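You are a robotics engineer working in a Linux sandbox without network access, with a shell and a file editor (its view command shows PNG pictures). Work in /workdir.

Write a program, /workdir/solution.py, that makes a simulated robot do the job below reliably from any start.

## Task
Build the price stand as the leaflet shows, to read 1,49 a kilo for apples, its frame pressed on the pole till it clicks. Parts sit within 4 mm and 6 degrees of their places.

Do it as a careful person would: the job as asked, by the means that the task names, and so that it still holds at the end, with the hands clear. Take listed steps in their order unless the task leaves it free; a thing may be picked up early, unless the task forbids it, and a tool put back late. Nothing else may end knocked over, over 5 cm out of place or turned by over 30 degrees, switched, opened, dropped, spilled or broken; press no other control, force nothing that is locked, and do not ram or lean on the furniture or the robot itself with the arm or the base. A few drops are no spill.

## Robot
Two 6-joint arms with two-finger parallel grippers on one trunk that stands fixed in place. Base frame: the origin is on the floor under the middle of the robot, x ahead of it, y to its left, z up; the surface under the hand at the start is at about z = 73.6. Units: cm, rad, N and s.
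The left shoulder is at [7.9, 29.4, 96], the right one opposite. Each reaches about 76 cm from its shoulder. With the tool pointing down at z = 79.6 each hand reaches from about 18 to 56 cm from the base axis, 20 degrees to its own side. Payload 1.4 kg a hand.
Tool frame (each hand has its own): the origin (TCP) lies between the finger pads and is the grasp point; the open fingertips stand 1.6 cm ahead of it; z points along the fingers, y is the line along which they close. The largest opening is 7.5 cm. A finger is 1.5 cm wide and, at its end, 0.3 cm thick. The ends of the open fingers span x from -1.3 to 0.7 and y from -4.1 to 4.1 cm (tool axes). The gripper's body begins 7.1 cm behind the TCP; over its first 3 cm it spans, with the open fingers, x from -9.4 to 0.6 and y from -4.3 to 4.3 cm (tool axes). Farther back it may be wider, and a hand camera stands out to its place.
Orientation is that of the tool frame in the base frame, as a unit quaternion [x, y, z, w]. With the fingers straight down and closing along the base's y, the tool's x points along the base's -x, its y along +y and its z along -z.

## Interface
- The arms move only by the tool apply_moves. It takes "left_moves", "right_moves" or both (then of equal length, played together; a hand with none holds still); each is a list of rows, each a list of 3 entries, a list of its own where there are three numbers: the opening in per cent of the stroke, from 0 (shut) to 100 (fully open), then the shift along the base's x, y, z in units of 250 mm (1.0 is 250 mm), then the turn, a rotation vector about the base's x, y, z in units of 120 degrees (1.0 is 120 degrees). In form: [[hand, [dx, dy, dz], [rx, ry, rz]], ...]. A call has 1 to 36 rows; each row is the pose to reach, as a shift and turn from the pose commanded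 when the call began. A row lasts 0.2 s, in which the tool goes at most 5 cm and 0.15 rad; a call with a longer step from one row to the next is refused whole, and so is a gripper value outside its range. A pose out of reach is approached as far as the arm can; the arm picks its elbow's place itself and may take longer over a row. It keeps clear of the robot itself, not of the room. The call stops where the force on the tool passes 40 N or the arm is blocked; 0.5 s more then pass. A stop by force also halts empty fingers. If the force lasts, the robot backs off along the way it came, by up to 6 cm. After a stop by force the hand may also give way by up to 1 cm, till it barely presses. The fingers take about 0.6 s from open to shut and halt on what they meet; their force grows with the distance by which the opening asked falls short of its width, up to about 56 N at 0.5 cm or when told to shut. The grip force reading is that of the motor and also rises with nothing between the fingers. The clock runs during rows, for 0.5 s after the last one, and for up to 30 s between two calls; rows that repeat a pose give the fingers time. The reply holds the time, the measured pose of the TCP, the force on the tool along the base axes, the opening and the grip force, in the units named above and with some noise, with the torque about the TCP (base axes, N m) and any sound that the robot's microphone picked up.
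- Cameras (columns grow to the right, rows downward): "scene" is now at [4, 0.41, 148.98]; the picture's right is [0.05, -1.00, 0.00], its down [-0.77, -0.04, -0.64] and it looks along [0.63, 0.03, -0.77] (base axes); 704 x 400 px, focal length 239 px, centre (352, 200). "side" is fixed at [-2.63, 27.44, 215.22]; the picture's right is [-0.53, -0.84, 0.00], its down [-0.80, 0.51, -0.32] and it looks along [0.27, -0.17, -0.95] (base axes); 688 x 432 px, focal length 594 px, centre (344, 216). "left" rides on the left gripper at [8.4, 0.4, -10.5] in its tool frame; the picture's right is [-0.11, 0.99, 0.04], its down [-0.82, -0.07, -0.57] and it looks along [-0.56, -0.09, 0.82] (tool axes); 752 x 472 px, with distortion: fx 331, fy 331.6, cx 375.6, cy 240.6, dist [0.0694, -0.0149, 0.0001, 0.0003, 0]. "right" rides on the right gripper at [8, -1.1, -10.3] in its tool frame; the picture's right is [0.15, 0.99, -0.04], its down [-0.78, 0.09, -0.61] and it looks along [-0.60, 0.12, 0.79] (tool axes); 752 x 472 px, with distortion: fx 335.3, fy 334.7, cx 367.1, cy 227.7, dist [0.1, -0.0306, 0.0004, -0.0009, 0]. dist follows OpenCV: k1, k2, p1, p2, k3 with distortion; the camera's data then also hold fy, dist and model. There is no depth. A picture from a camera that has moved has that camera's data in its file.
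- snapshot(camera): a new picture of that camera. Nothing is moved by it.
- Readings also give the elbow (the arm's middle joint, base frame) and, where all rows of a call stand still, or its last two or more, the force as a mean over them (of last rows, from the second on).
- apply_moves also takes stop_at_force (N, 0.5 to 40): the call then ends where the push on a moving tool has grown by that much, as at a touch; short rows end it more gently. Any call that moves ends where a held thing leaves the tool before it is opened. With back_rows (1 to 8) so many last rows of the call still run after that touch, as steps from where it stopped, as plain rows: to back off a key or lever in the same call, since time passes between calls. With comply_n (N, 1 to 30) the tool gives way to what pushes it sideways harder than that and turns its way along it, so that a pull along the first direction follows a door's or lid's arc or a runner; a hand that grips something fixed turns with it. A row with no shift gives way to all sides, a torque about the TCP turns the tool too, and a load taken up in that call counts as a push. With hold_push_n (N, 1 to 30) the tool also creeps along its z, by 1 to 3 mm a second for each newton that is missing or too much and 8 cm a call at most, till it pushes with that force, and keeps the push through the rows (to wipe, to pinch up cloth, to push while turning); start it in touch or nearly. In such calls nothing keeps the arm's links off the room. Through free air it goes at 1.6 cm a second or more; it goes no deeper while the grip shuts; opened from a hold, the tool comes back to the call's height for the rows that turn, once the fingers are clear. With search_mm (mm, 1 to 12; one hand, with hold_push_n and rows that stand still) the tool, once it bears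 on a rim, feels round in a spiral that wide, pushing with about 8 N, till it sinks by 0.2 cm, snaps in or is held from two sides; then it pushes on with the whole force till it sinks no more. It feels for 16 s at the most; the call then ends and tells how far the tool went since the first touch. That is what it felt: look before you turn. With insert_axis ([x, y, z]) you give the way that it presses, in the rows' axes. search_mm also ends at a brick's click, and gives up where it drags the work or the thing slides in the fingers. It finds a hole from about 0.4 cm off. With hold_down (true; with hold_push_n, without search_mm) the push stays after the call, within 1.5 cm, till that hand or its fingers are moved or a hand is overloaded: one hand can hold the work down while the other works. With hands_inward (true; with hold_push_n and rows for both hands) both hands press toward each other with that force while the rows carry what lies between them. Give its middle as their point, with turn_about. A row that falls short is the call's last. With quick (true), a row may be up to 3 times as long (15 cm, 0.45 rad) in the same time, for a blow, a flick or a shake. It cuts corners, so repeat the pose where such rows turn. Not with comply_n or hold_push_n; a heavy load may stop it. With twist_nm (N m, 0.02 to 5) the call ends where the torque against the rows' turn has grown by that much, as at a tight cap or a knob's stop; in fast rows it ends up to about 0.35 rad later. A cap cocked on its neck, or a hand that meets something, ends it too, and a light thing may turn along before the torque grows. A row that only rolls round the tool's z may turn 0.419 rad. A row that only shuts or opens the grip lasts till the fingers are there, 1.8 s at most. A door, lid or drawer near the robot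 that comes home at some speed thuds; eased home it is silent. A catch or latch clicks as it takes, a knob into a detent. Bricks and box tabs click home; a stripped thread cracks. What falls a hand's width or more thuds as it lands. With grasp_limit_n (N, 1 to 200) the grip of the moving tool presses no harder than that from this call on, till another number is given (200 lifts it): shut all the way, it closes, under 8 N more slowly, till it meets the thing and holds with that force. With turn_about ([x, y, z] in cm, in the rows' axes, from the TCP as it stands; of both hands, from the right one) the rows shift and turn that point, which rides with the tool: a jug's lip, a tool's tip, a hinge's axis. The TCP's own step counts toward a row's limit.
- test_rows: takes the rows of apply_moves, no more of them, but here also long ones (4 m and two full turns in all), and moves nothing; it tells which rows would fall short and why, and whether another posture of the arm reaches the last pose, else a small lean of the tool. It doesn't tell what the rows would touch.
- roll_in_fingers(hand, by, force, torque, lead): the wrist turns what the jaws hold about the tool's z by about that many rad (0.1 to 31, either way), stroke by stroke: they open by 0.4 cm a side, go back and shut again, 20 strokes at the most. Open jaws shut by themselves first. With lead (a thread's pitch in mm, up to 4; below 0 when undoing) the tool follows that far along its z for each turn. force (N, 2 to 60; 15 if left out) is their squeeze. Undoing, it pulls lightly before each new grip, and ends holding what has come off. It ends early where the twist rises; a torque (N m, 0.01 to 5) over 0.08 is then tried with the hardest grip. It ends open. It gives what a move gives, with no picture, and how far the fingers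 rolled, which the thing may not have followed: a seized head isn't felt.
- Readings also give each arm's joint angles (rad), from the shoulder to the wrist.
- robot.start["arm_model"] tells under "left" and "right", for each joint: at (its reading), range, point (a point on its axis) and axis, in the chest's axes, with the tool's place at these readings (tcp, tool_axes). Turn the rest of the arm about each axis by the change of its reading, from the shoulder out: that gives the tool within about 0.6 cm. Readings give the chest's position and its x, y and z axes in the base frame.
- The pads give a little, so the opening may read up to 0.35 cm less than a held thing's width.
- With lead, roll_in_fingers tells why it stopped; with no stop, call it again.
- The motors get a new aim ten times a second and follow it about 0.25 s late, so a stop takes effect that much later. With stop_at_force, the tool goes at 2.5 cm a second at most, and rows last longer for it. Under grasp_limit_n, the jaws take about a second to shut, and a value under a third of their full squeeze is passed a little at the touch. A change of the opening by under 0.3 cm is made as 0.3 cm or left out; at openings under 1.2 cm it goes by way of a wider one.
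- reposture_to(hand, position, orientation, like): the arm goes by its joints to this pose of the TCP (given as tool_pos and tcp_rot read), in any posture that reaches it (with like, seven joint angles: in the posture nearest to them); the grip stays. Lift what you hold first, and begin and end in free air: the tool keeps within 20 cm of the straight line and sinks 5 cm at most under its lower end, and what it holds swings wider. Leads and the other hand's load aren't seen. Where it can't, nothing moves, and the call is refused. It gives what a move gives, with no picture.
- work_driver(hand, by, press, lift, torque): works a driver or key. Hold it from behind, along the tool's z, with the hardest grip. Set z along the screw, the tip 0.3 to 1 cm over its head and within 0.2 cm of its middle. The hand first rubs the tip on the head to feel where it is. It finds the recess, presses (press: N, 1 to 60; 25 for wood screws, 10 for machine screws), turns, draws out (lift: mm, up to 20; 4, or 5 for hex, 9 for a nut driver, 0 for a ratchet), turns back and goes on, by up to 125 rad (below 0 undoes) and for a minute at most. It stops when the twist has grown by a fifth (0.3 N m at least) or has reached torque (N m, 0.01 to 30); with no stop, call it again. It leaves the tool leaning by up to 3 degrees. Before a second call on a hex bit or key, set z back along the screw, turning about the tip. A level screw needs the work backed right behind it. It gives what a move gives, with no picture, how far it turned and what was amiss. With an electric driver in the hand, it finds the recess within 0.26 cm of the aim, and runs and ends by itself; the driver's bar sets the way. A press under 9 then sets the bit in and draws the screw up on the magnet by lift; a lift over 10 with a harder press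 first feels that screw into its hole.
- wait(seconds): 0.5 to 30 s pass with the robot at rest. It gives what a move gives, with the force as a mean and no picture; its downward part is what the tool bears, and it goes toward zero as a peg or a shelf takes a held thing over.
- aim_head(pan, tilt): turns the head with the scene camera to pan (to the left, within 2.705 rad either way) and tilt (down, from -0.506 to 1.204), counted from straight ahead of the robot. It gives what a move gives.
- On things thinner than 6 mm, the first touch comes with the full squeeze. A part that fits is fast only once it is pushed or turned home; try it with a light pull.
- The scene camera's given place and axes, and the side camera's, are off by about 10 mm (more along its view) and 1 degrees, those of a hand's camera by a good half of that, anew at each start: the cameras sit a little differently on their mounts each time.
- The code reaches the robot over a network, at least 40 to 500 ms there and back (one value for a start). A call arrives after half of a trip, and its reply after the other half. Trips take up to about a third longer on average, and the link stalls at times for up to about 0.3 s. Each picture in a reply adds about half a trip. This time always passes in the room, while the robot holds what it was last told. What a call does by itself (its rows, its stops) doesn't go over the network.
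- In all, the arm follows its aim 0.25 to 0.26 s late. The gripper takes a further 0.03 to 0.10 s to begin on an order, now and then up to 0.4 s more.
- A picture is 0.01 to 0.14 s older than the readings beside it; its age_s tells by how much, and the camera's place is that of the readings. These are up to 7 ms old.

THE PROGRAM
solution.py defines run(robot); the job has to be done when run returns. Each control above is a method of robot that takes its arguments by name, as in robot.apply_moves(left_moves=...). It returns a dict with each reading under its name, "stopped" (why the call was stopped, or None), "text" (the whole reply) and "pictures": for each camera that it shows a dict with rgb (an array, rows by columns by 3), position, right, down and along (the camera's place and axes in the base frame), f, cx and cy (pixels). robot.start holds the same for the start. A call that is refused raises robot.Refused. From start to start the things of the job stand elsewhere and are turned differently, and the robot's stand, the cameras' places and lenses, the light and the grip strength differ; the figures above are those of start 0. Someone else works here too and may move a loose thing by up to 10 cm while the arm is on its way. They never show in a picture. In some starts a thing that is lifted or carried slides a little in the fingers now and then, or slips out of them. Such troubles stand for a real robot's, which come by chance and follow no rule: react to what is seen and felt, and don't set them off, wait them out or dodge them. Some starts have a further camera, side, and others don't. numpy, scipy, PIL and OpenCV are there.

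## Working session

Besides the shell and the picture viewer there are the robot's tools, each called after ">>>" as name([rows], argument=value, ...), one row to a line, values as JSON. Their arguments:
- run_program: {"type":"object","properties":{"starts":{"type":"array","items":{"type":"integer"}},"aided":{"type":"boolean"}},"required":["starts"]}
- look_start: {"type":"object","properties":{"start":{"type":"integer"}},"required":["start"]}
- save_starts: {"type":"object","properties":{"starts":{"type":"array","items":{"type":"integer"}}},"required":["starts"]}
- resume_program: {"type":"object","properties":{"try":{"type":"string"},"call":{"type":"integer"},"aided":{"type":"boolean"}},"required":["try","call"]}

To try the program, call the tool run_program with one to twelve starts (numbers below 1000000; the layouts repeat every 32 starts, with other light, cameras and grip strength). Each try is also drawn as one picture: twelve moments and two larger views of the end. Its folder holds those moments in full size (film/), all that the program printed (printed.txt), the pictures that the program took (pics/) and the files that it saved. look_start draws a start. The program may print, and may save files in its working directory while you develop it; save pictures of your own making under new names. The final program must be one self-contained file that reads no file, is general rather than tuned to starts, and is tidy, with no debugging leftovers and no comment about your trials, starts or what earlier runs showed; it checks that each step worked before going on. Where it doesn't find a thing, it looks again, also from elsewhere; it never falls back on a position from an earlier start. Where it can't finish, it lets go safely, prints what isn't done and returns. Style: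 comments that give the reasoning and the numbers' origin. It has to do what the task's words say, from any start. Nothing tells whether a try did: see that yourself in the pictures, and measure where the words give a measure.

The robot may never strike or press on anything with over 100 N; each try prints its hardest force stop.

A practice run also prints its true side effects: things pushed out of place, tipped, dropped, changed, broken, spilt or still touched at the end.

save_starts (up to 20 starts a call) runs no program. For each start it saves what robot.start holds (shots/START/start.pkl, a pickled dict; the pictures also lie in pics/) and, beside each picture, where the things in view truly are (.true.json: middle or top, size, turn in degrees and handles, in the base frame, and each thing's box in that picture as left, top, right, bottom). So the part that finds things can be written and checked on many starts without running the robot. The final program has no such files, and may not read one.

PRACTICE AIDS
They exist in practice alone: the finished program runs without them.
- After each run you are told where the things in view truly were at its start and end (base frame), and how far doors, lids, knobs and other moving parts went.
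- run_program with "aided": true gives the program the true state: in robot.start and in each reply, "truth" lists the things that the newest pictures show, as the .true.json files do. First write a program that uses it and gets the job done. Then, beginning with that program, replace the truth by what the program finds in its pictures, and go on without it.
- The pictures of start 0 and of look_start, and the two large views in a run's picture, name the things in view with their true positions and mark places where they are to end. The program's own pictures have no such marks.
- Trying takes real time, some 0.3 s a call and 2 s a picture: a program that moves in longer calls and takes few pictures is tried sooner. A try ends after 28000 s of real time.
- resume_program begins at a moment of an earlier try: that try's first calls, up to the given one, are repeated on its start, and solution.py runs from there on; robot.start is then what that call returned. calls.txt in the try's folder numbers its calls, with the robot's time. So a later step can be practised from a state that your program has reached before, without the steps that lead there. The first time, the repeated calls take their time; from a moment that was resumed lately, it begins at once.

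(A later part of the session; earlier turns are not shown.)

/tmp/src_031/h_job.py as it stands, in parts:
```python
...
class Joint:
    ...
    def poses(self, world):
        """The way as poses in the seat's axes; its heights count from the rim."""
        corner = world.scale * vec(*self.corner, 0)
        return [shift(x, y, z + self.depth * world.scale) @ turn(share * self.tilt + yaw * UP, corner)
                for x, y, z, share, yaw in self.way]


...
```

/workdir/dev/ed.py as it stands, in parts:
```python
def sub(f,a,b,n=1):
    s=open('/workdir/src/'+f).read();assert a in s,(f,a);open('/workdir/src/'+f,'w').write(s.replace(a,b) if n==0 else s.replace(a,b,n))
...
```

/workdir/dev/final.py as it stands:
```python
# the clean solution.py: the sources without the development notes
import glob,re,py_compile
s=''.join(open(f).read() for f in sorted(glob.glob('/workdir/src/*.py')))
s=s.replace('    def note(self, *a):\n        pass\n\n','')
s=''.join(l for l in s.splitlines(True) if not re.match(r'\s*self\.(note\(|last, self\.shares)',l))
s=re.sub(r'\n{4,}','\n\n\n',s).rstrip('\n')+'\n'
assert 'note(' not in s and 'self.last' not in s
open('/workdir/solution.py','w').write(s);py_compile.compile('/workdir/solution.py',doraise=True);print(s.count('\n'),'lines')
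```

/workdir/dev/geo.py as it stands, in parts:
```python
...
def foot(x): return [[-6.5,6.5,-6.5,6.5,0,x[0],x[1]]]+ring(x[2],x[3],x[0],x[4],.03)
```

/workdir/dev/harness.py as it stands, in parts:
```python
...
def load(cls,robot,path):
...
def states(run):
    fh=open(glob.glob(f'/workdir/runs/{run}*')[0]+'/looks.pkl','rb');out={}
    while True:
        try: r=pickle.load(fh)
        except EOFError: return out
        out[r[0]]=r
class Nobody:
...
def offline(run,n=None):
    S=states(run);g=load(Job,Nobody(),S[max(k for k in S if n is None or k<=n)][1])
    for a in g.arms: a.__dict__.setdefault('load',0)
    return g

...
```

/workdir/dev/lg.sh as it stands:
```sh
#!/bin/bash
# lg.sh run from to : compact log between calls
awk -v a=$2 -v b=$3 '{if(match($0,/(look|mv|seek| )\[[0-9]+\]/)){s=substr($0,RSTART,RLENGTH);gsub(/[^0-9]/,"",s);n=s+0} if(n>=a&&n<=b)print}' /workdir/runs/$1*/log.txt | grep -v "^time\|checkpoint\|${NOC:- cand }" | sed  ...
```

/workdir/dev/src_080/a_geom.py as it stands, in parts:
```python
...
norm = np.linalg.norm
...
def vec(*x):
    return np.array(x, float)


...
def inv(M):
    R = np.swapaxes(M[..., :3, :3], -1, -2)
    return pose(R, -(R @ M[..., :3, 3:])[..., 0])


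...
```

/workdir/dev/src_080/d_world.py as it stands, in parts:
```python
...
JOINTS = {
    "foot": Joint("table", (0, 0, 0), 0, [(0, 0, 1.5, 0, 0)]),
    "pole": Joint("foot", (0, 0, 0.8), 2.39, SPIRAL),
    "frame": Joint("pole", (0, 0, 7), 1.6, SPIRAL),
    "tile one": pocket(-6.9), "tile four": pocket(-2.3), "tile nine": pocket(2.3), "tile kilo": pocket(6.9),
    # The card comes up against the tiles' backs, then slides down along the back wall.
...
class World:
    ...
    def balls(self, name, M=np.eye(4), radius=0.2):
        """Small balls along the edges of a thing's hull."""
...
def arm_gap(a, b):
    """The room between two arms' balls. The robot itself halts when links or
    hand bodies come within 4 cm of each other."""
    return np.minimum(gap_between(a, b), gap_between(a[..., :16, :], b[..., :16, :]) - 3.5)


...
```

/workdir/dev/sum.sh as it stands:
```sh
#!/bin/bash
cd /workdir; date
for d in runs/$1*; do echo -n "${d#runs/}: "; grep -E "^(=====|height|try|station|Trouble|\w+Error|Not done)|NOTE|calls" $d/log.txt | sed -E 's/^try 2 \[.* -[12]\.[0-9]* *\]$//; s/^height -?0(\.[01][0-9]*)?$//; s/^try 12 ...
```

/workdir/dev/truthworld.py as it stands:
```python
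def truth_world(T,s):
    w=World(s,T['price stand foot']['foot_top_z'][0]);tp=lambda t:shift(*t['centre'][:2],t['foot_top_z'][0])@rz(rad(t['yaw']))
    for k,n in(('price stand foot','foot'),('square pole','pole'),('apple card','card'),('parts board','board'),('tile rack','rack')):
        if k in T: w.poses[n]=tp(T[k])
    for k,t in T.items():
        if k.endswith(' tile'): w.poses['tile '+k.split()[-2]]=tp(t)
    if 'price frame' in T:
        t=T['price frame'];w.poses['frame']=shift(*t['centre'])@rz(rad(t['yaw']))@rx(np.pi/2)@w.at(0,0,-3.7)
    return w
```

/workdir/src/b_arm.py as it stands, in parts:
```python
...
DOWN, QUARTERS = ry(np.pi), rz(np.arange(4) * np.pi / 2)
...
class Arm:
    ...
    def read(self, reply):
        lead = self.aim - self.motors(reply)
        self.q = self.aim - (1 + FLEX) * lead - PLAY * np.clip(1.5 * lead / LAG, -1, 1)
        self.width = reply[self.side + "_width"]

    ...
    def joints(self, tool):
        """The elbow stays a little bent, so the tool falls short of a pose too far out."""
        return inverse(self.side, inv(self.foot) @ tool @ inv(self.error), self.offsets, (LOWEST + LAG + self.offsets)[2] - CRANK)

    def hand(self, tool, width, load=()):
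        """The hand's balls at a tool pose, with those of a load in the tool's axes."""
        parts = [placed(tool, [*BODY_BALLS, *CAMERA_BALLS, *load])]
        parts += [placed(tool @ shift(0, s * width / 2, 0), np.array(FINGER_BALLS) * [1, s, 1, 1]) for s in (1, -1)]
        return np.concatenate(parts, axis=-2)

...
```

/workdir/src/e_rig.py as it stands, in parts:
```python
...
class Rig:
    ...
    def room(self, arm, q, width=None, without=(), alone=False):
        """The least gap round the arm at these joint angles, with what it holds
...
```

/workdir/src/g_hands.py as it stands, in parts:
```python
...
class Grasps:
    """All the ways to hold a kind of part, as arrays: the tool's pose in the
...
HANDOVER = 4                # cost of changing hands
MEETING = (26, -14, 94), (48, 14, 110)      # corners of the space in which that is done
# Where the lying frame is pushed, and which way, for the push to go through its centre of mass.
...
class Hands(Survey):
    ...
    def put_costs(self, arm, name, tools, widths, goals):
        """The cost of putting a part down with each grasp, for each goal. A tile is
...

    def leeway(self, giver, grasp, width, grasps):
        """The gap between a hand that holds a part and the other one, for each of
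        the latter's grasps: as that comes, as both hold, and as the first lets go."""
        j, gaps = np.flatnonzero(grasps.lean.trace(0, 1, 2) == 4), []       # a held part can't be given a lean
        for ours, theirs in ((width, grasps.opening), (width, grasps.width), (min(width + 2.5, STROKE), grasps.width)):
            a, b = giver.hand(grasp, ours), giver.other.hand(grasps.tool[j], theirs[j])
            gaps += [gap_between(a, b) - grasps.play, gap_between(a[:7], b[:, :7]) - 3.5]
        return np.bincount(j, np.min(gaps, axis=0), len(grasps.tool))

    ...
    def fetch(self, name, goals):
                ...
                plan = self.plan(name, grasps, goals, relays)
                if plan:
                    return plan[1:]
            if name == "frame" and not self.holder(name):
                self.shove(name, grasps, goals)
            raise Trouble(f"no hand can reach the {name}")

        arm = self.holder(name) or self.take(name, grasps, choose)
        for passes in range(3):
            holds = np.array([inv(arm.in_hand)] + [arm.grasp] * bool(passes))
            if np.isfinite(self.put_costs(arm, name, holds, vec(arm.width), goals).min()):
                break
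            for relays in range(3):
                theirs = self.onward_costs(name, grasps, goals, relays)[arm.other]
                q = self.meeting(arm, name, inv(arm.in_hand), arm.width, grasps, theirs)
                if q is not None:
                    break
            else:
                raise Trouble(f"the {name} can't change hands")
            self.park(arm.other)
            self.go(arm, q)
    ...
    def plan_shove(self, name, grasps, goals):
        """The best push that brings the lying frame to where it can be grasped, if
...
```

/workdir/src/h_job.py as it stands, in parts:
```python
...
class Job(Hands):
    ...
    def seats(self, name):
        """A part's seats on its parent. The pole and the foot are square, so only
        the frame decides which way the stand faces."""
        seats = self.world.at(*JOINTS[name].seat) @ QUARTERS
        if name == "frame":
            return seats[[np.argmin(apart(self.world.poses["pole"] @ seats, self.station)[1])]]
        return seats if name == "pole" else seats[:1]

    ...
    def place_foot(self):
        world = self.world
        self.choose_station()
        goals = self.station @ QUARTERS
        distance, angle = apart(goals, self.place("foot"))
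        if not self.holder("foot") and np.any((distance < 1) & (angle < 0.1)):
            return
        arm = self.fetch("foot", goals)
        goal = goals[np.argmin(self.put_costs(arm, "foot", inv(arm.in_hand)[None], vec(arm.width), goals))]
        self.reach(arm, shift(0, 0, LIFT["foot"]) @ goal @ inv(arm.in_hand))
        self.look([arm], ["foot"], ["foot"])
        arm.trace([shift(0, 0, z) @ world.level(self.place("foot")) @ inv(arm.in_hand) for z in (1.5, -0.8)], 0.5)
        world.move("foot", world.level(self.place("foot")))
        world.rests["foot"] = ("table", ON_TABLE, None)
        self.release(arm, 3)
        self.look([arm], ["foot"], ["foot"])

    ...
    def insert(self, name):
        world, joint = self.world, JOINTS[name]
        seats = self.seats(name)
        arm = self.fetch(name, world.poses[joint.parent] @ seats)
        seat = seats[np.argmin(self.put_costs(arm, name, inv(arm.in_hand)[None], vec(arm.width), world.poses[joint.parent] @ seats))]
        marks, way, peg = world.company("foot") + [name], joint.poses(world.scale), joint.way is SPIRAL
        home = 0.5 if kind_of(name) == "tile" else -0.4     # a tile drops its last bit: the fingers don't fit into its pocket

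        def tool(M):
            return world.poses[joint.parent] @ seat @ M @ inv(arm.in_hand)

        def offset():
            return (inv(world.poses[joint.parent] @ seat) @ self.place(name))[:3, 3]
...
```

```bash
cd /workdir; export OMP_NUM_THREADS=1; python3 - <<'E'
exec(open('/workdir/dev/ed.py').read())
sub('g_hands.py','''        for passes in range(3):
            holds = np.array([inv(arm.in_hand)] + [arm.grasp] * bool(passes))
            if np.isfinite(self.put_costs(arm, name, holds, vec(arm.width), goals).min()):
                break
''','''        for passes in range(3):
            # A part that doesn't sit as planned changes hands once for that, but not the heavy foot.
            if self.hold_costs(arm, goals).min() < (np.inf if passes or name == "foot" else AS_PLANNED):
                break
''')
sub('g_hands.py','''    def leeway(self, giver, grasp, width, grasps):
''','''    def hold_costs(self, arm, goals):
        """The same for what a hand holds: as it truly sits, or else as it was meant to."""
        holds = np.array([inv(arm.in_hand), arm.grasp])
        return np.min(self.put_costs(arm, arm.held, holds, vec(arm.width), goals) + [0, AS_PLANNED], axis=1)

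    def leeway(self, giver, grasp, width, grasps):
''')
sub('g_hands.py','''MEETING = (26''','''AS_PLANNED = 100            # more than any true hold costs
MEETING = (26''')
sub('h_job.py','''goals[np.argmin(self.put_costs(arm, "foot", inv(arm.in_hand)[None], vec(arm.width), goals))]''','''goals[np.argmin(self.hold_costs(arm, goals))]''')
sub('h_job.py','''seats[np.argmin(self.put_costs(arm, name, inv(arm.in_hand)[None], vec(arm.width), world.poses[joint.parent] @ seats))]''','''seats[np.argmin(self.hold_costs(arm, world.poses[joint.parent] @ seats))]''')
E
cat > /tmp/a.py <<'E'
exec(open('/workdir/dev/shv.py').read())
S=states('085_start908')
g=load(Job,Nobody(),S[25][1]);w=g.world;goals=g.station@QUARTERS;a=g.right
print(g.hold_costs(a,goals), 'fingers vs foot', w.room(a.hand(a.tool,a.width+1.4),only=['foot']))
for n in (65,73,81,98,122):
    g=offline('085_start940',n);w=g.world;G=Grasps(w,'frame');goals=w.poses['pole']@g.seats('frame')
    for g.daring in (0,.5,1):
        p=g.plan_shove('frame',G,goals)
        if p: print(n,g.daring,p[0].side,p[2]);break
E
python3 /tmp/a.py; dev/build.sh dev/harness.py dev/quiet.py
```

```text
[101.04    inf    inf 101.05] fingers vs foot 0.09402886033058167
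65 0.5 left [ -0.07 -10.     0.  ]
73 0.5 left [ -0.04 -10.     0.  ]
81 0.5 left [ -0.02 -14.     0.  ]
98 0.5 left [  0.06 -10.     0.  ]
122 0.5 left [  0.07 -10.     0.  ]
2611 solution.py
```

>>> run_program(starts=[940,972,825,826,827,828,829,830,831,832,833,834])

```text
start 940: the program ran to its end; ended at 833 s after 324 calls; force stops 0; side effects: none; picture: runs/086_start940/film.png
truly, at the start (base frame, cm): price stand foot middle [45.6, -2.8, 75.2], turned -3.0 degrees; square pole middle [51.3, 16.9, 78.9], turned -84.0 degrees; figure one tile middle [52.9, -36.3, 77.5], turned -79.0 degrees; figure four tile middle [60.9, -34.7, 77.5], turned -79.0 degrees; figure nine tile middle [50.1, -21.9, 77.5], turned -79.0 degrees; kilo tile middle [58.4, -20.3, 77.5], turned -79.0 degrees; apple card middle [56.1, 31.4, 80.9], turned -91.0 degrees; price frame middle [65.5, 22.9, 74.7], turned 92.0 degrees; parts board middle [51.5, 28.4, 75.3], turned -91.0 degrees; figure seven tile middle [51.5, -29.1, 77.5], turned -79.0 degrees; tile rack middle [55.6, -28.3, 75.0], turned -79.0 degrees
truly, at the end (base frame, cm): price stand foot middle [34.4, -1.7, 75.2], turned -95.0 degrees; square pole middle [34.4, -1.7, 78.7], turned -94.0 degrees; figure one tile middle [27.4, -1.7, 87.3], turned -4.0 degrees; figure four tile middle [32.1, -2.0, 87.3], turned -4.0 degrees; figure nine tile middle [36.7, -2.3, 87.3], turned -4.0 degrees; kilo tile middle [41.4, -2.7, 87.3], turned -4.0 degrees; apple card middle [34.5, -1.2, 90.7], turned -4.0 degrees; price frame middle [34.4, -1.7, 85.3], turned -4.0 degrees; figure seven tile middle [52.0, -29.1, 77.5], turned -79.0 degrees; parts board middle [51.5, 28.4, 75.3], turned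 -91.0 degrees

start 972: the program ran to its end; ended at 928 s after 320 calls; force stops 0; side effects: none; picture: runs/086_start972/film.png
truly, at the start (base frame, cm): price stand foot middle [45.6, -2.8, 75.2], turned -3.0 degrees; square pole middle [51.3, 16.9, 78.9], turned -84.0 degrees; figure one tile middle [52.9, -36.3, 77.5], turned -79.0 degrees; figure four tile middle [60.9, -34.7, 77.5], turned -79.0 degrees; figure nine tile middle [50.1, -21.9, 77.5], turned -79.0 degrees; kilo tile middle [58.4, -20.3, 77.5], turned -79.0 degrees; apple card middle [56.1, 31.4, 80.9], turned -91.0 degrees; price frame middle [65.5, 22.9, 74.7], turned 92.0 degrees; parts board middle [51.5, 28.4, 75.3], turned -91.0 degrees; figure seven tile middle [51.5, -29.1, 77.5], turned -79.0 degrees; tile rack middle [55.6, -28.3, 75.0], turned -79.0 degrees
truly, at the end (base frame, cm): price stand foot middle [35.0, -1.4, 75.2], turned 65.0 degrees; square pole middle [35.0, -1.4, 78.7], turned -115.0 degrees; figure one tile middle [28.4, 1.1, 87.3], turned -25.0 degrees; figure four tile middle [32.7, -0.9, 87.3], turned -25.0 degrees; figure nine tile middle [36.9, -2.9, 87.3], turned -25.0 degrees; kilo tile middle [41.2, -4.9, 87.3], turned -25.0 degrees; apple card middle [35.2, -1.0, 90.7], turned -25.0 degrees; price frame middle [35.0, -1.4, 85.3], turned -25.0 degrees; figure seven tile middle [51.4, -29.1, 77.5], turned -79.0 degrees; parts board middle [51.5, 28.4, 75.3], turned -91.0 degrees

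start 825: the program ran to its end; ended at 866 s after 357 calls; force stops 0; side effects: none; picture: runs/086_start825/film.png
truly, at the start (base frame, cm): price stand foot middle [40.7, 9.7, 76.0], turned -117.0 degrees; square pole middle [52.5, 23.0, 79.5], turned 160.0 degrees; figure one tile middle [38.8, -28.0, 78.2], turned -84.0 degrees; figure four tile middle [46.2, -27.2, 78.2], turned -84.0 degrees; figure nine tile middle [37.3, -14.4, 78.2], turned -84.0 degrees; kilo tile middle [44.7, -13.6, 78.2], turned -84.0 degrees; apple card middle [60.9, 34.6, 81.3], turned -108.0 degrees; price frame middle [34.0, 47.2, 75.5], turned 100.0 degrees; figure seven tile middle [38.1, -21.2, 78.2], turned -84.0 degrees; figure six tile middle [45.4, -20.4, 78.2], turned -84.0 degrees; tile rack middle [41.7, -20.8, 75.8], turned -84.0 degrees; parts board middle [55.9, 33.2, 76.1], turned -108.0 degrees
truly, at the end (base frame, cm): price stand foot middle [27.9, -6.1, 76.0], turned 155.0 degrees; square pole middle [27.9, -6.1, 79.3], turned 65.0 degrees; figure one tile middle [21.8, -3.7, 87.3], turned -25.0 degrees; figure four tile middle [25.7, -5.6, 87.3], turned -25.0 degrees; figure nine tile middle [29.6, -7.5, 87.3], turned -25.0 degrees; kilo tile middle [33.6, -9.3, 87.3], turned -25.0 degrees; apple card middle [28.1, -5.8, 90.5], turned -25.0 degrees; price frame middle [27.9, -6.1, 85.4], turned -25.0 degrees; figure seven tile middle [38.3, -21.2, 78.2], turned -84.0 degrees

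start 826: the program ran to its end; ended at 721 s after 283 calls; force stops 0; side effects: none; picture: runs/086_start826/film.png
truly, at the start (base frame, cm): price stand foot middle [34.3, -1.9, 76.4], turned -10.0 degrees; square pole middle [52.3, 16.7, 79.9], turned 71.0 degrees; figure one tile middle [29.5, -28.6, 78.6], turned -94.0 degrees; figure four tile middle [36.8, -29.1, 78.6], turned -94.0 degrees; figure nine tile middle [30.5, -15.0, 78.6], turned -94.0 degrees; kilo tile middle [37.8, -15.5, 78.6], turned -94.0 degrees; apple card middle [58.4, 26.6, 81.7], turned -101.0 degrees; price frame middle [34.3, 20.8, 75.9], turned -35.0 degrees; figure six tile middle [37.3, -22.3, 78.6], turned -94.0 degrees; figure seven tile middle [30.0, -21.8, 78.6], turned -94.0 degrees; tile rack middle [33.6, -22.0, 76.2], turned -94.0 degrees; leaflet middle [65.9, -16.0, 88.2], turned -92.0 degrees; parts board middle [53.7, 24.7, 76.5], turned -101.0 degrees
truly, at the end (base frame, cm): price stand foot middle [34.3, -1.9, 76.4], turned -10.0 degrees; square pole middle [34.3, -1.9, 79.7], turned -10.0 degrees; figure one tile middle [34.9, 4.5, 87.7], turned -100.0 degrees; figure four tile middle [34.2, 0.3, 87.7], turned -100.0 degrees; figure nine tile middle [33.5, -4.0, 87.7], turned -100.0 degrees; kilo tile middle [32.7, -8.3, 87.7], turned -100.0 degrees; apple card middle [34.6, -2.0, 90.8], turned -100.0 degrees; price frame middle [34.3, -1.9, 85.8], turned -100.0 degrees; figure seven tile middle [29.9, -21.7, 78.6], turned -94.0 degrees; figure six tile middle [37.3, -22.3, 78.6], turned -94.0 degrees; tile rack middle [33.6, -22.0, 76.2], turned -94.0 degrees

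start 827: the program ran to its end; ended at 923 s after 331 calls; force stops 0; side effects: none; picture: runs/086_start827/film.png
truly, at the start (base frame, cm): price stand foot middle [57.8, 8.3, 76.2], turned 93.0 degrees; square pole middle [52.2, 20.1, 79.7], turned 105.0 degrees; figure one tile middle [47.0, -27.9, 78.4], turned -85.0 degrees; figure four tile middle [54.3, -27.2, 78.4], turned -85.0 degrees; figure nine tile middle [45.7, -14.3, 78.4], turned -85.0 degrees; kilo tile middle [53.0, -13.6, 78.4], turned -85.0 degrees; apple card middle [53.1, 34.3, 81.6], turned -76.0 degrees; price frame middle [40.2, 40.1, 76.6], turned -22.0 degrees; parts board middle [49.6, 30.5, 76.3], turned -76.0 degrees; figure seven tile middle [46.3, -21.1, 78.4], turned -85.0 degrees; tile rack middle [50.0, -20.8, 76.0], turned -85.0 degrees; figure six tile middle [53.6, -20.4, 78.4], turned -85.0 degrees
truly, at the end (base frame, cm): price stand foot middle [34.7, -2.1, 76.2], turned 46.0 degrees; square pole middle [34.6, -2.1, 79.5], turned 46.0 degrees; figure one tile middle [29.6, 2.1, 87.5], turned -44.0 degrees; figure four tile middle [32.7, -0.9, 87.5], turned -44.0 degrees; figure nine tile middle [35.8, -4.0, 87.5], turned -44.0 degrees; kilo tile middle [39.0, -7.1, 87.5], turned -44.0 degrees; apple card middle [34.9, -1.9, 90.7], turned -44.0 degrees; price frame middle [34.6, -2.1, 85.6], turned -44.0 degrees; parts board middle [49.6, 30.5, 76.3], turned -76.0 degrees

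start 828: the program ran to its end; ended at 895 s after 333 calls; force stops 0; side effects: none; picture: runs/086_start828/film.png
truly, at the start (base frame, cm): price stand foot middle [37.5, 8.4, 75.1], turned 11.0 degrees; square pole middle [41.3, 20.2, 78.6], turned 69.0 degrees; figure one tile middle [49.3, -28.9, 77.3], turned -46.0 degrees; figure four tile middle [54.5, -23.9, 77.3], turned -46.0 degrees; figure nine tile middle [39.9, -19.3, 77.3], turned -46.0 degrees; kilo tile middle [45.1, -14.3, 77.3], turned -46.0 degrees; apple card middle [50.0, 31.1, 80.4], turned -111.0 degrees; price frame middle [37.3, 36.4, 75.3], turned 11.0 degrees; figure seven tile middle [44.6, -24.1, 77.3], turned -46.0 degrees; figure six tile middle [49.8, -19.1, 77.3], turned -46.0 degrees; tile rack middle [47.2, -21.6, 74.9], turned -46.0 degrees; parts board middle [45.1, 30.0, 75.2], turned -111.0 degrees; leaflet middle [67.7, 12.1, 86.9], turned -89.0 degrees
truly, at the end (base frame, cm): price stand foot middle [29.3, 4.4, 75.1], turned -96.0 degrees; square pole middle [29.3, 4.4, 78.4], turned -6.0 degrees; figure one tile middle [22.9, 4.6, 86.2], turned -6.0 degrees; figure four tile middle [27.0, 4.1, 86.2], turned -6.0 degrees; figure nine tile middle [31.3, 3.7, 86.2], turned -6.0 degrees; kilo tile middle [35.6, 3.2, 86.2], turned -6.0 degrees; apple card middle [29.3, 4.8, 89.3], turned -6.0 degrees; price frame middle [29.3, 4.4, 84.4], turned -6.0 degrees; parts board middle [45.1, 30.0, 75.2], turned -111.0 degrees; figure seven tile middle [44.6, -24.1, 77.3], turned -46.0 degrees

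start 829: the program ran to its end; ended at 755 s after 313 calls; force stops 0; side effects: none; picture: runs/086_start829/film.png
truly, at the start (base frame, cm): price stand foot middle [41.4, -11.5, 75.3], turned -19.0 degrees; square pole middle [48.9, 9.4, 79.0], turned 106.0 degrees; figure one tile middle [45.3, -39.4, 77.6], turned -42.0 degrees; figure four tile middle [50.6, -33.6, 77.6], turned -42.0 degrees; figure nine tile middle [34.3, -29.8, 77.6], turned -42.0 degrees; kilo tile middle [39.9, -23.6, 77.6], turned -42.0 degrees; apple card middle [51.3, 24.4, 81.0], turned -82.0 degrees; price frame middle [38.3, 23.9, 75.5], turned 42.0 degrees; figure seven tile middle [39.7, -34.7, 77.6], turned -42.0 degrees; figure six tile middle [45.3, -28.5, 77.6], turned -42.0 degrees; tile rack middle [42.5, -31.6, 75.1], turned -42.0 degrees; parts board middle [47.2, 20.8, 75.4], turned -82.0 degrees
truly, at the end (base frame, cm): price stand foot middle [32.3, -3.8, 75.3], turned -45.0 degrees; square pole middle [32.3, -3.8, 78.8], turned 46.0 degrees; figure one tile middle [26.9, 0.7, 87.3], turned -44.0 degrees; figure four tile middle [30.2, -2.5, 87.3], turned -44.0 degrees; figure nine tile middle [33.5, -5.7, 87.3], turned -44.0 degrees; kilo tile middle [36.9, -9.0, 87.3], turned -44.0 degrees; apple card middle [32.6, -3.5, 90.7], turned -44.0 degrees; price frame middle [32.3, -3.8, 85.3], turned -44.0 degrees; figure seven tile middle [39.8, -34.7, 77.6], turned -42.0 degrees; tile rack middle [42.6, -31.6, 75.1], turned -42.0 degrees; figure six tile middle [45.4, -28.5, 77.6], turned -42.0 degrees

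start 830: the program ran to its end; ended at 831 s after 348 calls; force stops 0; side effects: none; picture: runs/086_start830/film.png
truly, at the start (base frame, cm): price stand foot middle [48.9, 5.4, 76.6], turned -101.0 degrees; square pole middle [57.9, 24.0, 80.4], turned 105.0 degrees; figure one tile middle [45.8, -26.8, 78.9], turned -71.0 degrees; figure four tile middle [53.4, -24.1, 78.9], turned -71.0 degrees; figure nine tile middle [40.9, -12.7, 78.9], turned -71.0 degrees; kilo tile middle [48.8, -9.9, 78.9], turned -71.0 degrees; apple card middle [60.5, 39.3, 82.4], turned -82.0 degrees; price frame middle [46.4, 27.8, 76.7], turned -20.0 degrees; figure seven tile middle [43.4, -19.7, 78.9], turned -71.0 degrees; figure six tile middle [51.2, -17.0, 78.9], turned -71.0 degrees; tile rack middle [47.2, -18.4, 76.3], turned -71.0 degrees; parts board middle [56.3, 35.6, 76.7], turned -82.0 degrees
truly, at the end (base frame, cm): price stand foot middle [31.4, -26.3, 76.6], turned -4.0 degrees; square pole middle [31.4, -26.3, 80.2], turned -3.0 degrees; figure one tile middle [24.2, -26.5, 88.9], turned -3.0 degrees; figure four tile middle [28.9, -26.8, 88.9], turned -3.0 degrees; figure nine tile middle [33.7, -27.0, 88.9], turned -3.0 degrees; kilo tile middle [38.5, -27.2, 88.9], turned -3.0 degrees; apple card middle [31.5, -25.9, 92.4], turned -3.0 degrees; price frame middle [31.4, -26.3, 86.8], turned -3.0 degrees; figure seven tile middle [43.0, -19.8, 78.9], turned -71.0 degrees; parts board middle [55.5, 36.4, 76.7], turned -97.0 degrees

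start 831: the program ran to its end; ended at 852 s after 321 calls; force stops 0; side effects: none; picture: runs/086_start831/film.png
truly, at the start (base frame, cm): price stand foot middle [58.0, -5.4, 75.6], turned 124.0 degrees; square pole middle [55.2, 16.5, 79.5], turned 106.0 degrees; figure one tile middle [47.3, -35.4, 78.0], turned -88.0 degrees; figure four tile middle [55.4, -35.2, 78.0], turned -88.0 degrees; figure nine tile middle [46.8, -20.5, 78.0], turned -88.0 degrees; kilo tile middle [55.1, -20.2, 78.0], turned -88.0 degrees; apple card middle [53.6, 32.0, 81.5], turned -67.0 degrees; price frame middle [40.8, 16.8, 75.7], turned 56.0 degrees; figure seven tile middle [47.1, -27.9, 78.0], turned -88.0 degrees; tile rack middle [51.1, -27.8, 75.4], turned -88.0 degrees; figure six tile middle [55.4, -27.7, 78.0], turned -88.0 degrees; parts board middle [50.6, 27.3, 75.8], turned -67.0 degrees
truly, at the end (base frame, cm): price stand foot middle [31.8, -7.8, 75.6], turned -175.0 degrees; square pole middle [31.7, -7.8, 79.3], turned 5.0 degrees; figure one tile middle [30.6, -0.7, 88.1], turned -85.0 degrees; figure four tile middle [31.0, -5.4, 88.1], turned -85.0 degrees; figure nine tile middle [31.4, -10.1, 88.1], turned -85.0 degrees; kilo tile middle [31.8, -15.0, 88.1], turned -85.0 degrees; apple card middle [32.0, -7.8, 91.5], turned -85.0 degrees; price frame middle [31.7, -7.8, 86.0], turned -85.0 degrees; figure seven tile middle [47.0, -28.0, 78.0], turned -87.0 degrees

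start 832: the program ran to its end; ended at 794 s after 325 calls; force stops 0; side effects: none; picture: runs/086_start832/film.png
truly, at the start (base frame, cm): price stand foot middle [42.3, 10.0, 75.1], turned -28.0 degrees; square pole middle [40.8, 26.0, 78.7], turned -90.0 degrees; figure one tile middle [43.0, -27.5, 77.4], turned -76.0 degrees; figure four tile middle [50.2, -25.8, 77.4], turned -76.0 degrees; figure nine tile middle [39.7, -14.1, 77.4], turned -76.0 degrees; kilo tile middle [48.1, -11.6, 77.4], turned -85.0 degrees; apple card middle [44.3, 40.0, 80.6], turned -87.0 degrees; price frame middle [35.9, 45.5, 75.6], turned -48.0 degrees; figure seven tile middle [41.3, -20.8, 77.4], turned -76.0 degrees; parts board middle [40.2, 36.9, 75.2], turned -87.0 degrees; tile rack middle [45.0, -19.9, 74.9], turned -76.0 degrees; figure six tile middle [48.6, -19.0, 77.4], turned -76.0 degrees; leaflet middle [66.5, 15.3, 86.9], turned -84.0 degrees
truly, at the end (base frame, cm): price stand foot middle [29.2, 1.0, 75.1], turned 135.0 degrees; square pole middle [29.2, 1.0, 78.5], turned -134.0 degrees; figure one tile middle [24.1, 5.3, 86.6], turned -44.0 degrees; figure four tile middle [27.2, 2.2, 86.6], turned -44.0 degrees; figure nine tile middle [30.4, -0.9, 86.6], turned -44.0 degrees; kilo tile middle [33.6, -3.9, 86.6], turned -44.0 degrees; apple card middle [29.5, 1.2, 89.8], turned -44.0 degrees; price frame middle [29.2, 1.0, 84.7], turned -44.0 degrees; parts board middle [40.2, 36.9, 75.2], turned -87.0 degrees; figure seven tile middle [41.2, -20.8, 77.4], turned -76.0 degrees

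start 833: the program ran to its end; ended at 851 s after 304 calls; force stops 0; side effects: none; picture: runs/086_start833/film.png
truly, at the start (base frame, cm): price stand foot middle [41.2, -0.3, 75.6], turned -21.0 degrees; square pole middle [50.9, 9.6, 79.3], turned -167.0 degrees; figure one tile middle [44.2, -22.6, 77.9], turned -99.0 degrees; figure four tile middle [49.5, -37.9, 77.9], turned -99.0 degrees; figure nine tile middle [52.8, -24.6, 77.9], turned 79.0 degrees; kilo tile middle [41.9, -36.7, 77.9], turned 81.0 degrees; apple card middle [54.3, 24.1, 81.2], turned -86.0 degrees; price frame middle [40.2, 25.8, 75.8], turned -130.0 degrees; parts board middle [50.1, 20.8, 75.7], turned -86.0 degrees; figure seven tile middle [43.1, -29.6, 77.9], turned -99.0 degrees; figure six tile middle [50.7, -30.9, 77.9], turned -99.0 degrees; tile rack middle [46.9, -30.2, 75.4], turned -99.0 degrees
truly, at the end (base frame, cm): price stand foot middle [33.9, -6.0, 75.6], turned -45.0 degrees; square pole middle [33.9, -6.0, 79.1], turned 135.0 degrees; figure one tile middle [28.7, -1.5, 87.5], turned -45.0 degrees; figure four tile middle [31.9, -4.7, 87.5], turned -45.0 degrees; figure nine tile middle [35.1, -7.9, 87.5], turned -45.0 degrees; kilo tile middle [38.4, -11.2, 87.5], turned -45.0 degrees; apple card middle [34.2, -5.7, 90.8], turned -45.0 degrees; price frame middle [33.9, -6.0, 85.5], turned -45.0 degrees; figure seven tile middle [42.9, -29.6, 77.9], turned -99.0 degrees; figure six tile middle [50.6, -30.9, 77.9], turned -99.0 degrees; tile rack middle [46.8, -30.2, 75.4], turned -99.0 degrees

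start 834: the program ran to its end; ended at 814 s after 315 calls; force stops 0; side effects: none; picture: runs/086_start834/film.png
truly, at the start (base frame, cm): price stand foot middle [39.6, 0.3, 74.8], turned 159.0 degrees; square pole middle [46.9, 14.8, 78.5], turned 0.0 degrees; figure one tile middle [50.6, -28.0, 77.1], turned -54.0 degrees; figure four tile middle [57.1, -23.2, 77.1], turned -54.0 degrees; figure nine tile middle [42.1, -16.2, 77.1], turned -54.0 degrees; kilo tile middle [48.6, -11.5, 77.1], turned -54.0 degrees; apple card middle [49.5, 29.5, 80.5], turned -85.0 degrees; price frame middle [37.5, 33.6, 75.1], turned 15.0 degrees; figure seven tile middle [46.3, -22.1, 77.1], turned -54.0 degrees; figure six tile middle [52.9, -17.4, 77.1], turned -54.0 degrees; tile rack middle [49.5, -19.8, 74.6], turned -54.0 degrees; parts board middle [45.9, 26.1, 74.9], turned -85.0 degrees; leaflet middle [73.7, 16.5, 86.4], turned -103.0 degrees
truly, at the end (base frame, cm): price stand foot middle [31.6, -6.6, 74.8], turned 135.0 degrees; square pole middle [31.6, -6.6, 78.3], turned -45.0 degrees; figure one tile middle [26.3, -2.2, 86.8], turned -45.0 degrees; figure four tile middle [29.5, -5.4, 86.8], turned -45.0 degrees; figure nine tile middle [32.8, -8.6, 86.8], turned -45.0 degrees; kilo tile middle [36.1, -11.9, 86.8], turned -45.0 degrees; apple card middle [31.9, -6.4, 90.1], turned -45.0 degrees; price frame middle [31.6, -6.6, 84.8], turned -45.0 degrees
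```

```bash
cd /workdir; dev/sum.sh 086; cp -r src dev/src_086; python3 dev/final.py; python3 -m pyflakes solution.py 2>&1 | head; grep -nE "start [0-9]|layout|trial|debug|TODO|open\(|imwrite" solution.py; sed -n 1,45p solution.py; awk 'length>140' solution.py | wc -l
```

```text
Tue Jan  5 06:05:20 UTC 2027
086_start825: |su |fo |po try 2 [-0.36 -0.19 -0.06] try 2 [ 0.33 0.58 -0.01] |fr try 17 |on |fo |ni |ki |ca |ch time 1578 calls 357 
086_start826: |su |fo |po |fr |on |fo |ni |ki |ca |ch time 1433 calls 283 
086_start827: |su |fo |po |fr |on  [149] ['right (row 21: the arm would meet the other arm; short by 0.7 cm and 0.035 rad)']  [152] ['right (row 1: the arm would meet the other arm; short by 0.9 cm and 0.017 rad)'] ! the right arm was stopped (out of reach) |on  [168] ['right (row 32: the arm would meet the other arm; short by 0.4 cm and 0.0 rad)'] |fo |ni |ki |ca height -0.2 |ch time 1571 calls 331 
086_start828: |su |fo |po |fr try 2 [-0.63 0.52 0.03] try 17 |on try 2 [0.24 0.01 0.09] |fo |ni |ki height -0.23 |ca |ch time 1577 calls 333 
086_start829: |su |fo |po try rock |fr |on |fo |ni |ki |ca height -0.23 |ch time 1395 calls 313 
086_start830: |su |fo |po |fr |on |fo |ni |ki |ca |ch time 1434 calls 348 
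086_start831: |su |fo |po |fr |on |fo |ni |ki |ca |ch time 1454 calls 321 
086_start832: |su |fo |po |fr  [79] SLIP |fr |on |fo |ni height -0.22 |ki |ca height -0.27 |ch height -0.2 time 1497 calls 325 
086_start833: |su |fo |po |fr try 17 |on |fo |ni |ki |ca height -0.22 |ch time 1507 calls 304 
086_start834: |su |fo |po |fr |on |fo |ni |ki |ca |ch time 1406 calls 315 
086_start940: |su |fo |po |fr ! the frame had to be pushed into reach |fr |on |fo |ni |ki |ca height -0.24 |ch time 1314 calls 324 
086_start972: |su |fo |po |fr ! the frame had to be pushed into reach |fr try 17 |on |fo |ni |ki |ca |ch time 1390 calls 320 
2473 lines
python3.13: No module named pyflakes
"""Builds the price stand: foot, pole, frame, the tiles "1," "4" "9" "per kilo", apple card.

The arms are soft and their readings some millimetres off, while the fits have half
a millimetre of play. So nothing is done by the readings alone:
- Things are found by colour. Then box models of them are fitted to the edges in
  the pictures, together with the cameras' true places.
- Grasps, changes of hands and the place to build at are chosen by cost from many
  candidates, with a model of both arms and of the room that the things leave.
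- A part is aimed by sight, with the idle hand looking on, and finds its opening by
  touch. The frame is pressed till the click is heard.
- Each step is checked in a picture. After a trouble the arms stand back, the things
  are found anew and the step is tried again.
"""
import collections
import contextlib
import functools
import itertools
import operator

import cv2
import numpy as np
from scipy.spatial import ConvexHull
from scipy.spatial.transform import Rotation

# ------------------------------------------------------------------ geometry
# Lengths are in cm, angles in rad, and a pose is a 4 x 4 matrix. Most helpers
# take whole stacks of them, since the planners try many at once.

rad = np.radians
norm = np.linalg.norm
UP = np.array([0.0, 0.0, 1.0])
FIRST = operator.itemgetter(0)


def vec(*x):
    return np.array(x, float)


def unit(v):
    return np.asarray(v, float) / np.maximum(norm(v, axis=-1, keepdims=True), 1e-12)


def wrap(a, period=2 * np.pi):
    return (a + period / 2) % period - period / 2

1
```

```bash
cd /workdir; export OMP_NUM_THREADS=1; dev/lg.sh 086_start827 145 172 190 | grep -v seek; grep -n "def arm_gap" -A12 src/*.py; grep -n "def find_route" -A45 src/*.py; grep -l "meet the other arm" runs/0[6-8]*/log.txt; awk 'length>140' solution.py
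```

```text
 look[146] r+l S[0.6] foot:0.86/0.9 pole:0.54/0.0 frame:0.66/0.7 one:0.73/0.8 dr[-0. -0.0 0.1 -0.1 0.3 -0.0] dl[-0. 0.0 0. 0.0 0.0 0.0] d_tile one[-0.0 -0.0 -0.2 0.1 0.5 0.0] d_frame[-0.0 0.
off [0.5 -0.4 4.4 2.2 -10.9 -1.9]
 mv[147] r settle 0.2 miss [0.0 -0.1 -0.1] F [2.2, 1.7, -0.4] w0.27
 mv[148] r settle 0.1 miss [-0.0 -0.0 0.1] F [0.1, 1.1, -0.3] w0.27
 [149] apply_moves: NOTE ['right hand out of reach, approached as far as the arm can: row 21 (row 21: the arm would meet the other arm; short by 0.7 cm and 0.035 rad)']
 [152] apply_moves: NOTE ['right hand out of reach, approached as far as the arm can: row 1 (row 1: the arm would meet the other arm; short by 0.9 cm and 0.017 rad)']
Trouble with the tile one: the right arm was stopped (out of reach)
===== tile one
 mv[156] l travel 43.1 miss [0.0 0.1 0.1] F [0.5, 0.3, -1.3]
 mv[157] r trace 5.0 miss [-0.0 -0. -0.2] F [-3.3, -3.1, -1.9]
 mv[158] r travel 54.8 miss [-0.4 -0.4 0.0] F [2.2, -1.2, 1.5]
 mv[161] r travel 55.1 miss [-0.0 0.0 -0.] F [-3.4, -3.2, -1.7]
 mv[162] l travel 42.9 miss [0.0 0.0 -0.1] F [0.2, -0.3, 0.5]
 look[164] r+l S[0.6] foot:0.85/0.9 pole:0.59/0.0 frame:0.62/0.6 one:0.70/0.7 dr[0.3 -0.1 0.1 0.0 -0.1 -0.0] dl[-0.1 -0.0 -0.1 0. -0.3 -0.0] d_tile one[-0.3 -0.1 -0.3 0. -1.3 0.2] d_frame[0.
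off [0.0 -0.4 6.7 2.9 -12.5 -2.7]
 mv[165] r trace 2.2 miss [-0.0 0.1 0.0] F [-0.2, -0.2, 1.1]
 look[167] r+l S[0.6] foot:0.84/0.9 pole:0.57/0.0 frame:0.68/0.6 one:0.71/0.8 dr[-0.0 -0.0 0.0 -0.1 0.0 -0.0] dl[0. -0.0 -0.0 -0.0 0.0 0.0] d_tile one[0.0 0.0 -0.0 0.2 0.3 -0.1] d_frame[-0.0
off [0.6 -0.3 4.5 2.6 -11.4 -1.9]
 [168] apply_moves: NOTE ['right hand out of reach, approached as far as the arm can: row 32 (row 32: the arm would meet the other arm; short by 0.4 cm and 0.0 rad)']
 mv[172] r trace 3.2 miss [-0.0 0.0 -0.1] F [3.4, 2.4, 0.0]
src/d_world.py:224:def arm_gap(a, b):
src/d_world.py-225-    """The room between two arms' balls. The robot itself halts when links or
src/d_world.py-226-    hand bodies come within 4 cm of each other."""
src/d_world.py-227-    return np.minimum(gap_between(a, b), gap_between(a[..., :16, :], b[..., :16, :]) - 3.5)
src/d_world.py-228-
src/d_world.py-229-
src/d_world.py-230-def find_route(start, goal, room, rng):
src/d_world.py-231-    """Corners of a way in joint space on which `room` stays at 2 cm, or near the
src/d_world.py-232-    ends at what it is there. Corners are drawn round the two ends and between
src/d_world.py-233-    them, mostly with the shoulder drawn back, which lifts the hand."""
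src/d_world.py-234-    reach = vec(40, 40, 35, 25, 20, 12)     # cm that a rad of each joint moves the hand
src/d_world.py-235-    ends = np.minimum(room(np.array([start, goal])) - 0.25, 2)
src/d_world.py-236-
src/d_world.py:230:def find_route(start, goal, room, rng):
src/d_world.py-231-    """Corners of a way in joint space on which `room` stays at 2 cm, or near the
src/d_world.py-232-    ends at what it is there. Corners are drawn round the two ends and between
src/d_world.py-233-    them, mostly with the shoulder drawn back, which lifts the hand."""
src/d_world.py-234-    reach = vec(40, 40, 35, 25, 20, 12)     # cm that a rad of each joint moves the hand
src/d_world.py-235-    ends = np.minimum(room(np.array([start, goal])) - 0.25, 2)
src/d_world.py-236-
src/d_world.py-237-    def length(a, b):
src/d_world.py-238-        return norm((b - a) * reach, axis=-1)
src/d_world.py-239-
src/d_world.py-240-    def free(a, b):
src/d_world.py-241-        for step in (12, 1.5):
src/d_world.py-242-            path = np.linspace(a, b, int(length(a, b) / step) + 3)[1:-1]
src/d_world.py-243-            need = np.minimum(ends[0] + 0.1 * length(start, path), ends[1] + 0.1 * length(path, goal))
src/d_world.py-244-            if np.any(room(path) < np.minimum(need, 2)):
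src/d_world.py-245-                return False
src/d_world.py-246-        return True
src/d_world.py-247-
src/d_world.py-248-    if free(start, goal):
src/d_world.py-249-        return [goal]
src/d_world.py-250-    middles = start + rng.choice([0, 0, 0.25, 0.5, 0.75, 1, 1], (1000, 1)) * (goal - start)
src/d_world.py-251-    spread = rng.uniform(0.2, 1.6, (1000, 1)) * (rng.normal(size=(1000, 6)) * [0.25, 0.2, 0.3, 0.3, 0.25, 0.3]
src/d_world.py-252-                                                 - [0, 0.3, 0, 0, 0, 0])
src/d_world.py-253-    corners = np.clip(middles + spread, LOWEST + 0.1, HIGHEST - 0.1)
src/d_world.py-254-    corners = corners[room(corners) > 2.5]
src/d_world.py-255-    trees = [[start]], [[goal]]
src/d_world.py-256-    for corner in sorted(corners, key=lambda q: length(start, q) + length(q, goal))[::2]:
src/d_world.py-257-        ways = []
src/d_world.py-258-        for tree in trees:
src/d_world.py-259-            nearest = sorted(tree[1:], key=lambda way: length(way[-1], corner) + 10 * len(way))[:1]
src/d_world.py-260-            way = next((way + [corner] for way in tree[:1] + nearest if free(way[-1], corner)), None)
src/d_world.py-261-            if way:
src/d_world.py-262-                tree.append(way)
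src/d_world.py-263-                ways.append(way)
src/d_world.py-264-        if len(ways) == 2:
src/d_world.py-265-            return ways[0][1:] + ways[1][-2::-1]
src/d_world.py-266-    return None
runs/086_start827/log.txt
        arm = next((arm for arm in self.arms[::-1] if self.face(arm, points, lambda u: 3 * u @ front, (26, 31, 36), world.company("foot"))), None)
```

```bash
cd /workdir; export OMP_NUM_THREADS=1; cat > /tmp/a.py <<'E'
exec(open('/workdir/dev/shv.py').read())
S=states('086_start827');print([n for n in S if 135<n<180])
for n in [n for n in S if 140<n<176]:
    g=load(Job,Nobody(),S[n][1]);w=g.world;L,R=g.arms
    seat=w.poses['frame']@g.seats('tile one')[0]
    for tag,q in (('now',R.q),('seat',R.joints(seat@inv(R.in_hand))[0]))+tuple((f'way{k}',R.joints(seat@M@inv(R.in_hand))[0]) for k,M in list(enumerate(JOINTS['tile one'].poses(w.scale)))[::3]):
        a,b=L.balls(L.q,L.width),R.balls(q,R.width)
        d=norm(a[:,None,:3]-b[None,:,:3],axis=2)-a[:,None,3]-b[None,:,3]
        print(n,tag,'gap %.1f'%arm_gap(a,b),'all %.1f'%d.min(),np.unravel_index(d.argmin(),d.shape),'body %.1f'%d[:16,:16].min(),np.unravel_index(d[:16,:16].argmin(),(16,16)))
E
python3 /tmp/a.py | sed 's/np.int64//g' | head -50; grep -n "class Joint" -B25 -A30 src/d_world.py
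```

```text
[138, 141, 144, 162, 165, 172]
141 now gap 5.0 all 5.9 ((42), (30)) body 8.5 ((12), (8))
141 seat gap 3.0 all 3.9 ((59), (8)) body 6.5 ((12), (8))
141 way0 gap 3.8 all 5.1 ((42), (34)) body 7.3 ((12), (8))
141 way3 gap 2.2 all 3.4 ((59), (8)) body 5.7 ((12), (8))
141 way6 gap 2.4 all 3.4 ((59), (8)) body 5.9 ((12), (8))
144 now gap 3.5 all 4.9 ((59), (8)) body 7.0 ((12), (8))
144 seat gap 3.2 all 4.1 ((59), (8)) body 6.7 ((12), (8))
144 way0 gap 3.6 all 5.0 ((59), (8)) body 7.1 ((12), (8))
144 way3 gap 2.1 all 3.2 ((59), (8)) body 5.6 ((12), (8))
144 way6 gap 2.5 all 3.5 ((59), (8)) body 6.0 ((12), (8))
162 now gap 5.3 all 6.0 ((42), (30)) body 8.8 ((12), (8))
162 seat gap 3.5 all 4.4 ((59), (8)) body 7.0 ((12), (8))
162 way0 gap 4.2 all 5.3 ((42), (34)) body 7.7 ((12), (8))
162 way3 gap 2.7 all 3.9 ((59), (8)) body 6.2 ((12), (8))
162 way6 gap 2.9 all 3.9 ((59), (8)) body 6.4 ((12), (8))
165 now gap 4.3 all 5.5 ((42), (34)) body 7.8 ((12), (8))
165 seat gap 4.1 all 5.0 ((43), (14)) body 7.6 ((12), (8))
165 way0 gap 4.4 all 5.6 ((42), (34)) body 7.9 ((12), (8))
165 way3 gap 3.0 all 4.1 ((59), (8)) body 6.5 ((12), (8))
165 way6 gap 3.4 all 4.5 ((59), (8)) body 6.9 ((12), (8))
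172 now gap 3.8 all 4.8 ((59), (8)) body 7.3 ((12), (8))
172 seat gap 3.9 all 4.8 ((59), (8)) body 7.4 ((12), (8))
172 way0 gap 4.3 all 5.5 ((42), (34)) body 7.8 ((12), (8))
172 way3 gap 2.8 all 4.0 ((59), (8)) body 6.3 ((12), (8))
172 way6 gap 3.2 all 4.3 ((59), (8)) body 6.7 ((12), (8))
32-    "foot": block(6.5, 6.5, 0, 0.8, 0.37) + ring((1.297, 1.297), (0.735, 0.735), 0.8, 3.19),
33-    "pole": block(0.7, 0.7, 0, 7, 0.05) + block(0.5, 0.5, 7, 8.6, 0.1),
34-    "frame": frame_boxes(),
35-    "tile": block(2, 0.2, 0, 5.8),
36-    "card": block(9, 0.2, 0, 12.5),
37-    "board": block(13.5, 6, 0, 1, 0.17) + ring((9.75, 0.78), (9.25, 0.3), 1, 3.35, CARD_HOLDER)
38-    + ring((1.6, 1.6), (0.85, 0.85), 1, 3, POLE_HOLDER) + block(0.5, 0.5, 1, 2.6, at=PEG),
39-    "rack": block(10.5, 6, 0, 1, 0.18) + [b for at in SLOTS for b in ring((2.65, 0.77), (2.18, 0.32), 1, 2.8, at)],
40-    "leaflet": block(21, 0.2, 0, 28) + [[-20.1, 20.1, -0.25, 0, z - 0.05, z + 0.05, 0] for z in (0.9, 12.9, 25)]
41-    + [[x - 0.05, x + 0.05, -0.25, 0, 0.9, 25, 0] for x in np.linspace(-20.1, 20.1, 5)],     # its printed lines
42-}
43-# Fewer and fuller boxes, for keeping clear.
44-HULLS = {
45-    **BOXES,
46-    "foot": BOXES["foot"][:1] + block(1.3, 1.3, 0.8, 3.2),
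47-    "frame": block(1.09, 1.09, 0, 2) + block(9.45, 1.09, 2, 5.82) + block(9.45, 0.6, 5.82, 7.4, at=(0, 0.34)),
48-    "board": BOXES["board"][:1] + BOXES["board"][-1:] + block(9.75, 0.78, 1, 3.35, at=CARD_HOLDER)
49-    + block(1.6, 1.6, 1, 3, at=POLE_HOLDER),
50-    "rack": BOXES["rack"][:1] + [b for at in SLOTS for b in block(2.65, 0.77, 1, 2.8, at=at)],
51-    "leaflet": block(21.5, 7, 0, 28.5, at=(0, 6.3)),
52-}
53-# The robot's own platform, the mast of its head and the feet of its arms.
54-TRUNK = [[-12, 16.7, -45, 45, 60, 89.5], [-9, 3, -5, 5, 89, 160], [2, 10, 26, 34, 89, 97], [2, 10, -34, -26, 89, 97]]
55-
56-
57:class Joint:
58-    """Where a part belongs: its seat on its parent, that deep under the rim.
59-
60-    The fits have half a millimetre of play, less than the arms can hit. So a part
61-    finds the opening by touch, on a `way` of x, y, height over the rim, share of
62-    the tilt about its corner, and yaw. The way overshoots by some millimetres,
63-    which the soft arm takes up."""
64-
65-    def __init__(self, parent, seat, depth, way, corner=0, tilt=(0, 0)):
66-        self.parent, self.seat, self.depth = parent, seat, depth
67-        self.way, self.corner, self.tilt = way, vec(corner, 0, 0), vec(*tilt, 0)
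68-
69-    def poses(self, scale):
70-        """The way as poses in the seat's axes."""
71-        return [shift(x, y, z + self.depth * scale) @ turn(share * self.tilt + yaw * UP, scale * self.corner)
72-                for x, y, z, share, yaw in self.way]
73-
74-
75-def pocket(x):
76-    """A tile comes tilted and off to one side, slides down along the middle wall
77-    till its low corner is in, is drawn sideways against the post and set upright."""
78-    return Joint("frame", (x, -0.515, 2.75), 3.07, corner=-2, tilt=(0.04, -0.2), way=[
79-        (0.75, -0.3, 1.3, 1, -0.04), (0.75, -0.3, -0.15, 1, -0.04), (0.75, 0.6, -0.25, 1, -0.04),
80-        (0.6, 0.6, -0.65, 1, -0.04), (-0.7, 0.6, -0.7, 1, -0.04), (-0.7, 0.6, -0.65, 0.65, 0.04),
81-        (-0.4, 0.4, -1.2, 0, 0.02), (0, 0.1, -1.6, 0, 0)])
82-
83-
84-# A square peg rubs round on the rim, ever wider and harder, till it drops in.
85-SPIRAL = [(0, 0, 0.6, 0, 0), (0, 0, -0.25, 0, 0),
86-          *[(r * np.cos(15 * np.pi * r), r * np.sin(15 * np.pi * r), -0.1 - r, 0, 0) for r in np.linspace(0.2, 0.6, 19)],
87-          (0, 0, -0.7, 0, 0), (0, 0, -1.2, 0, 0)]
```

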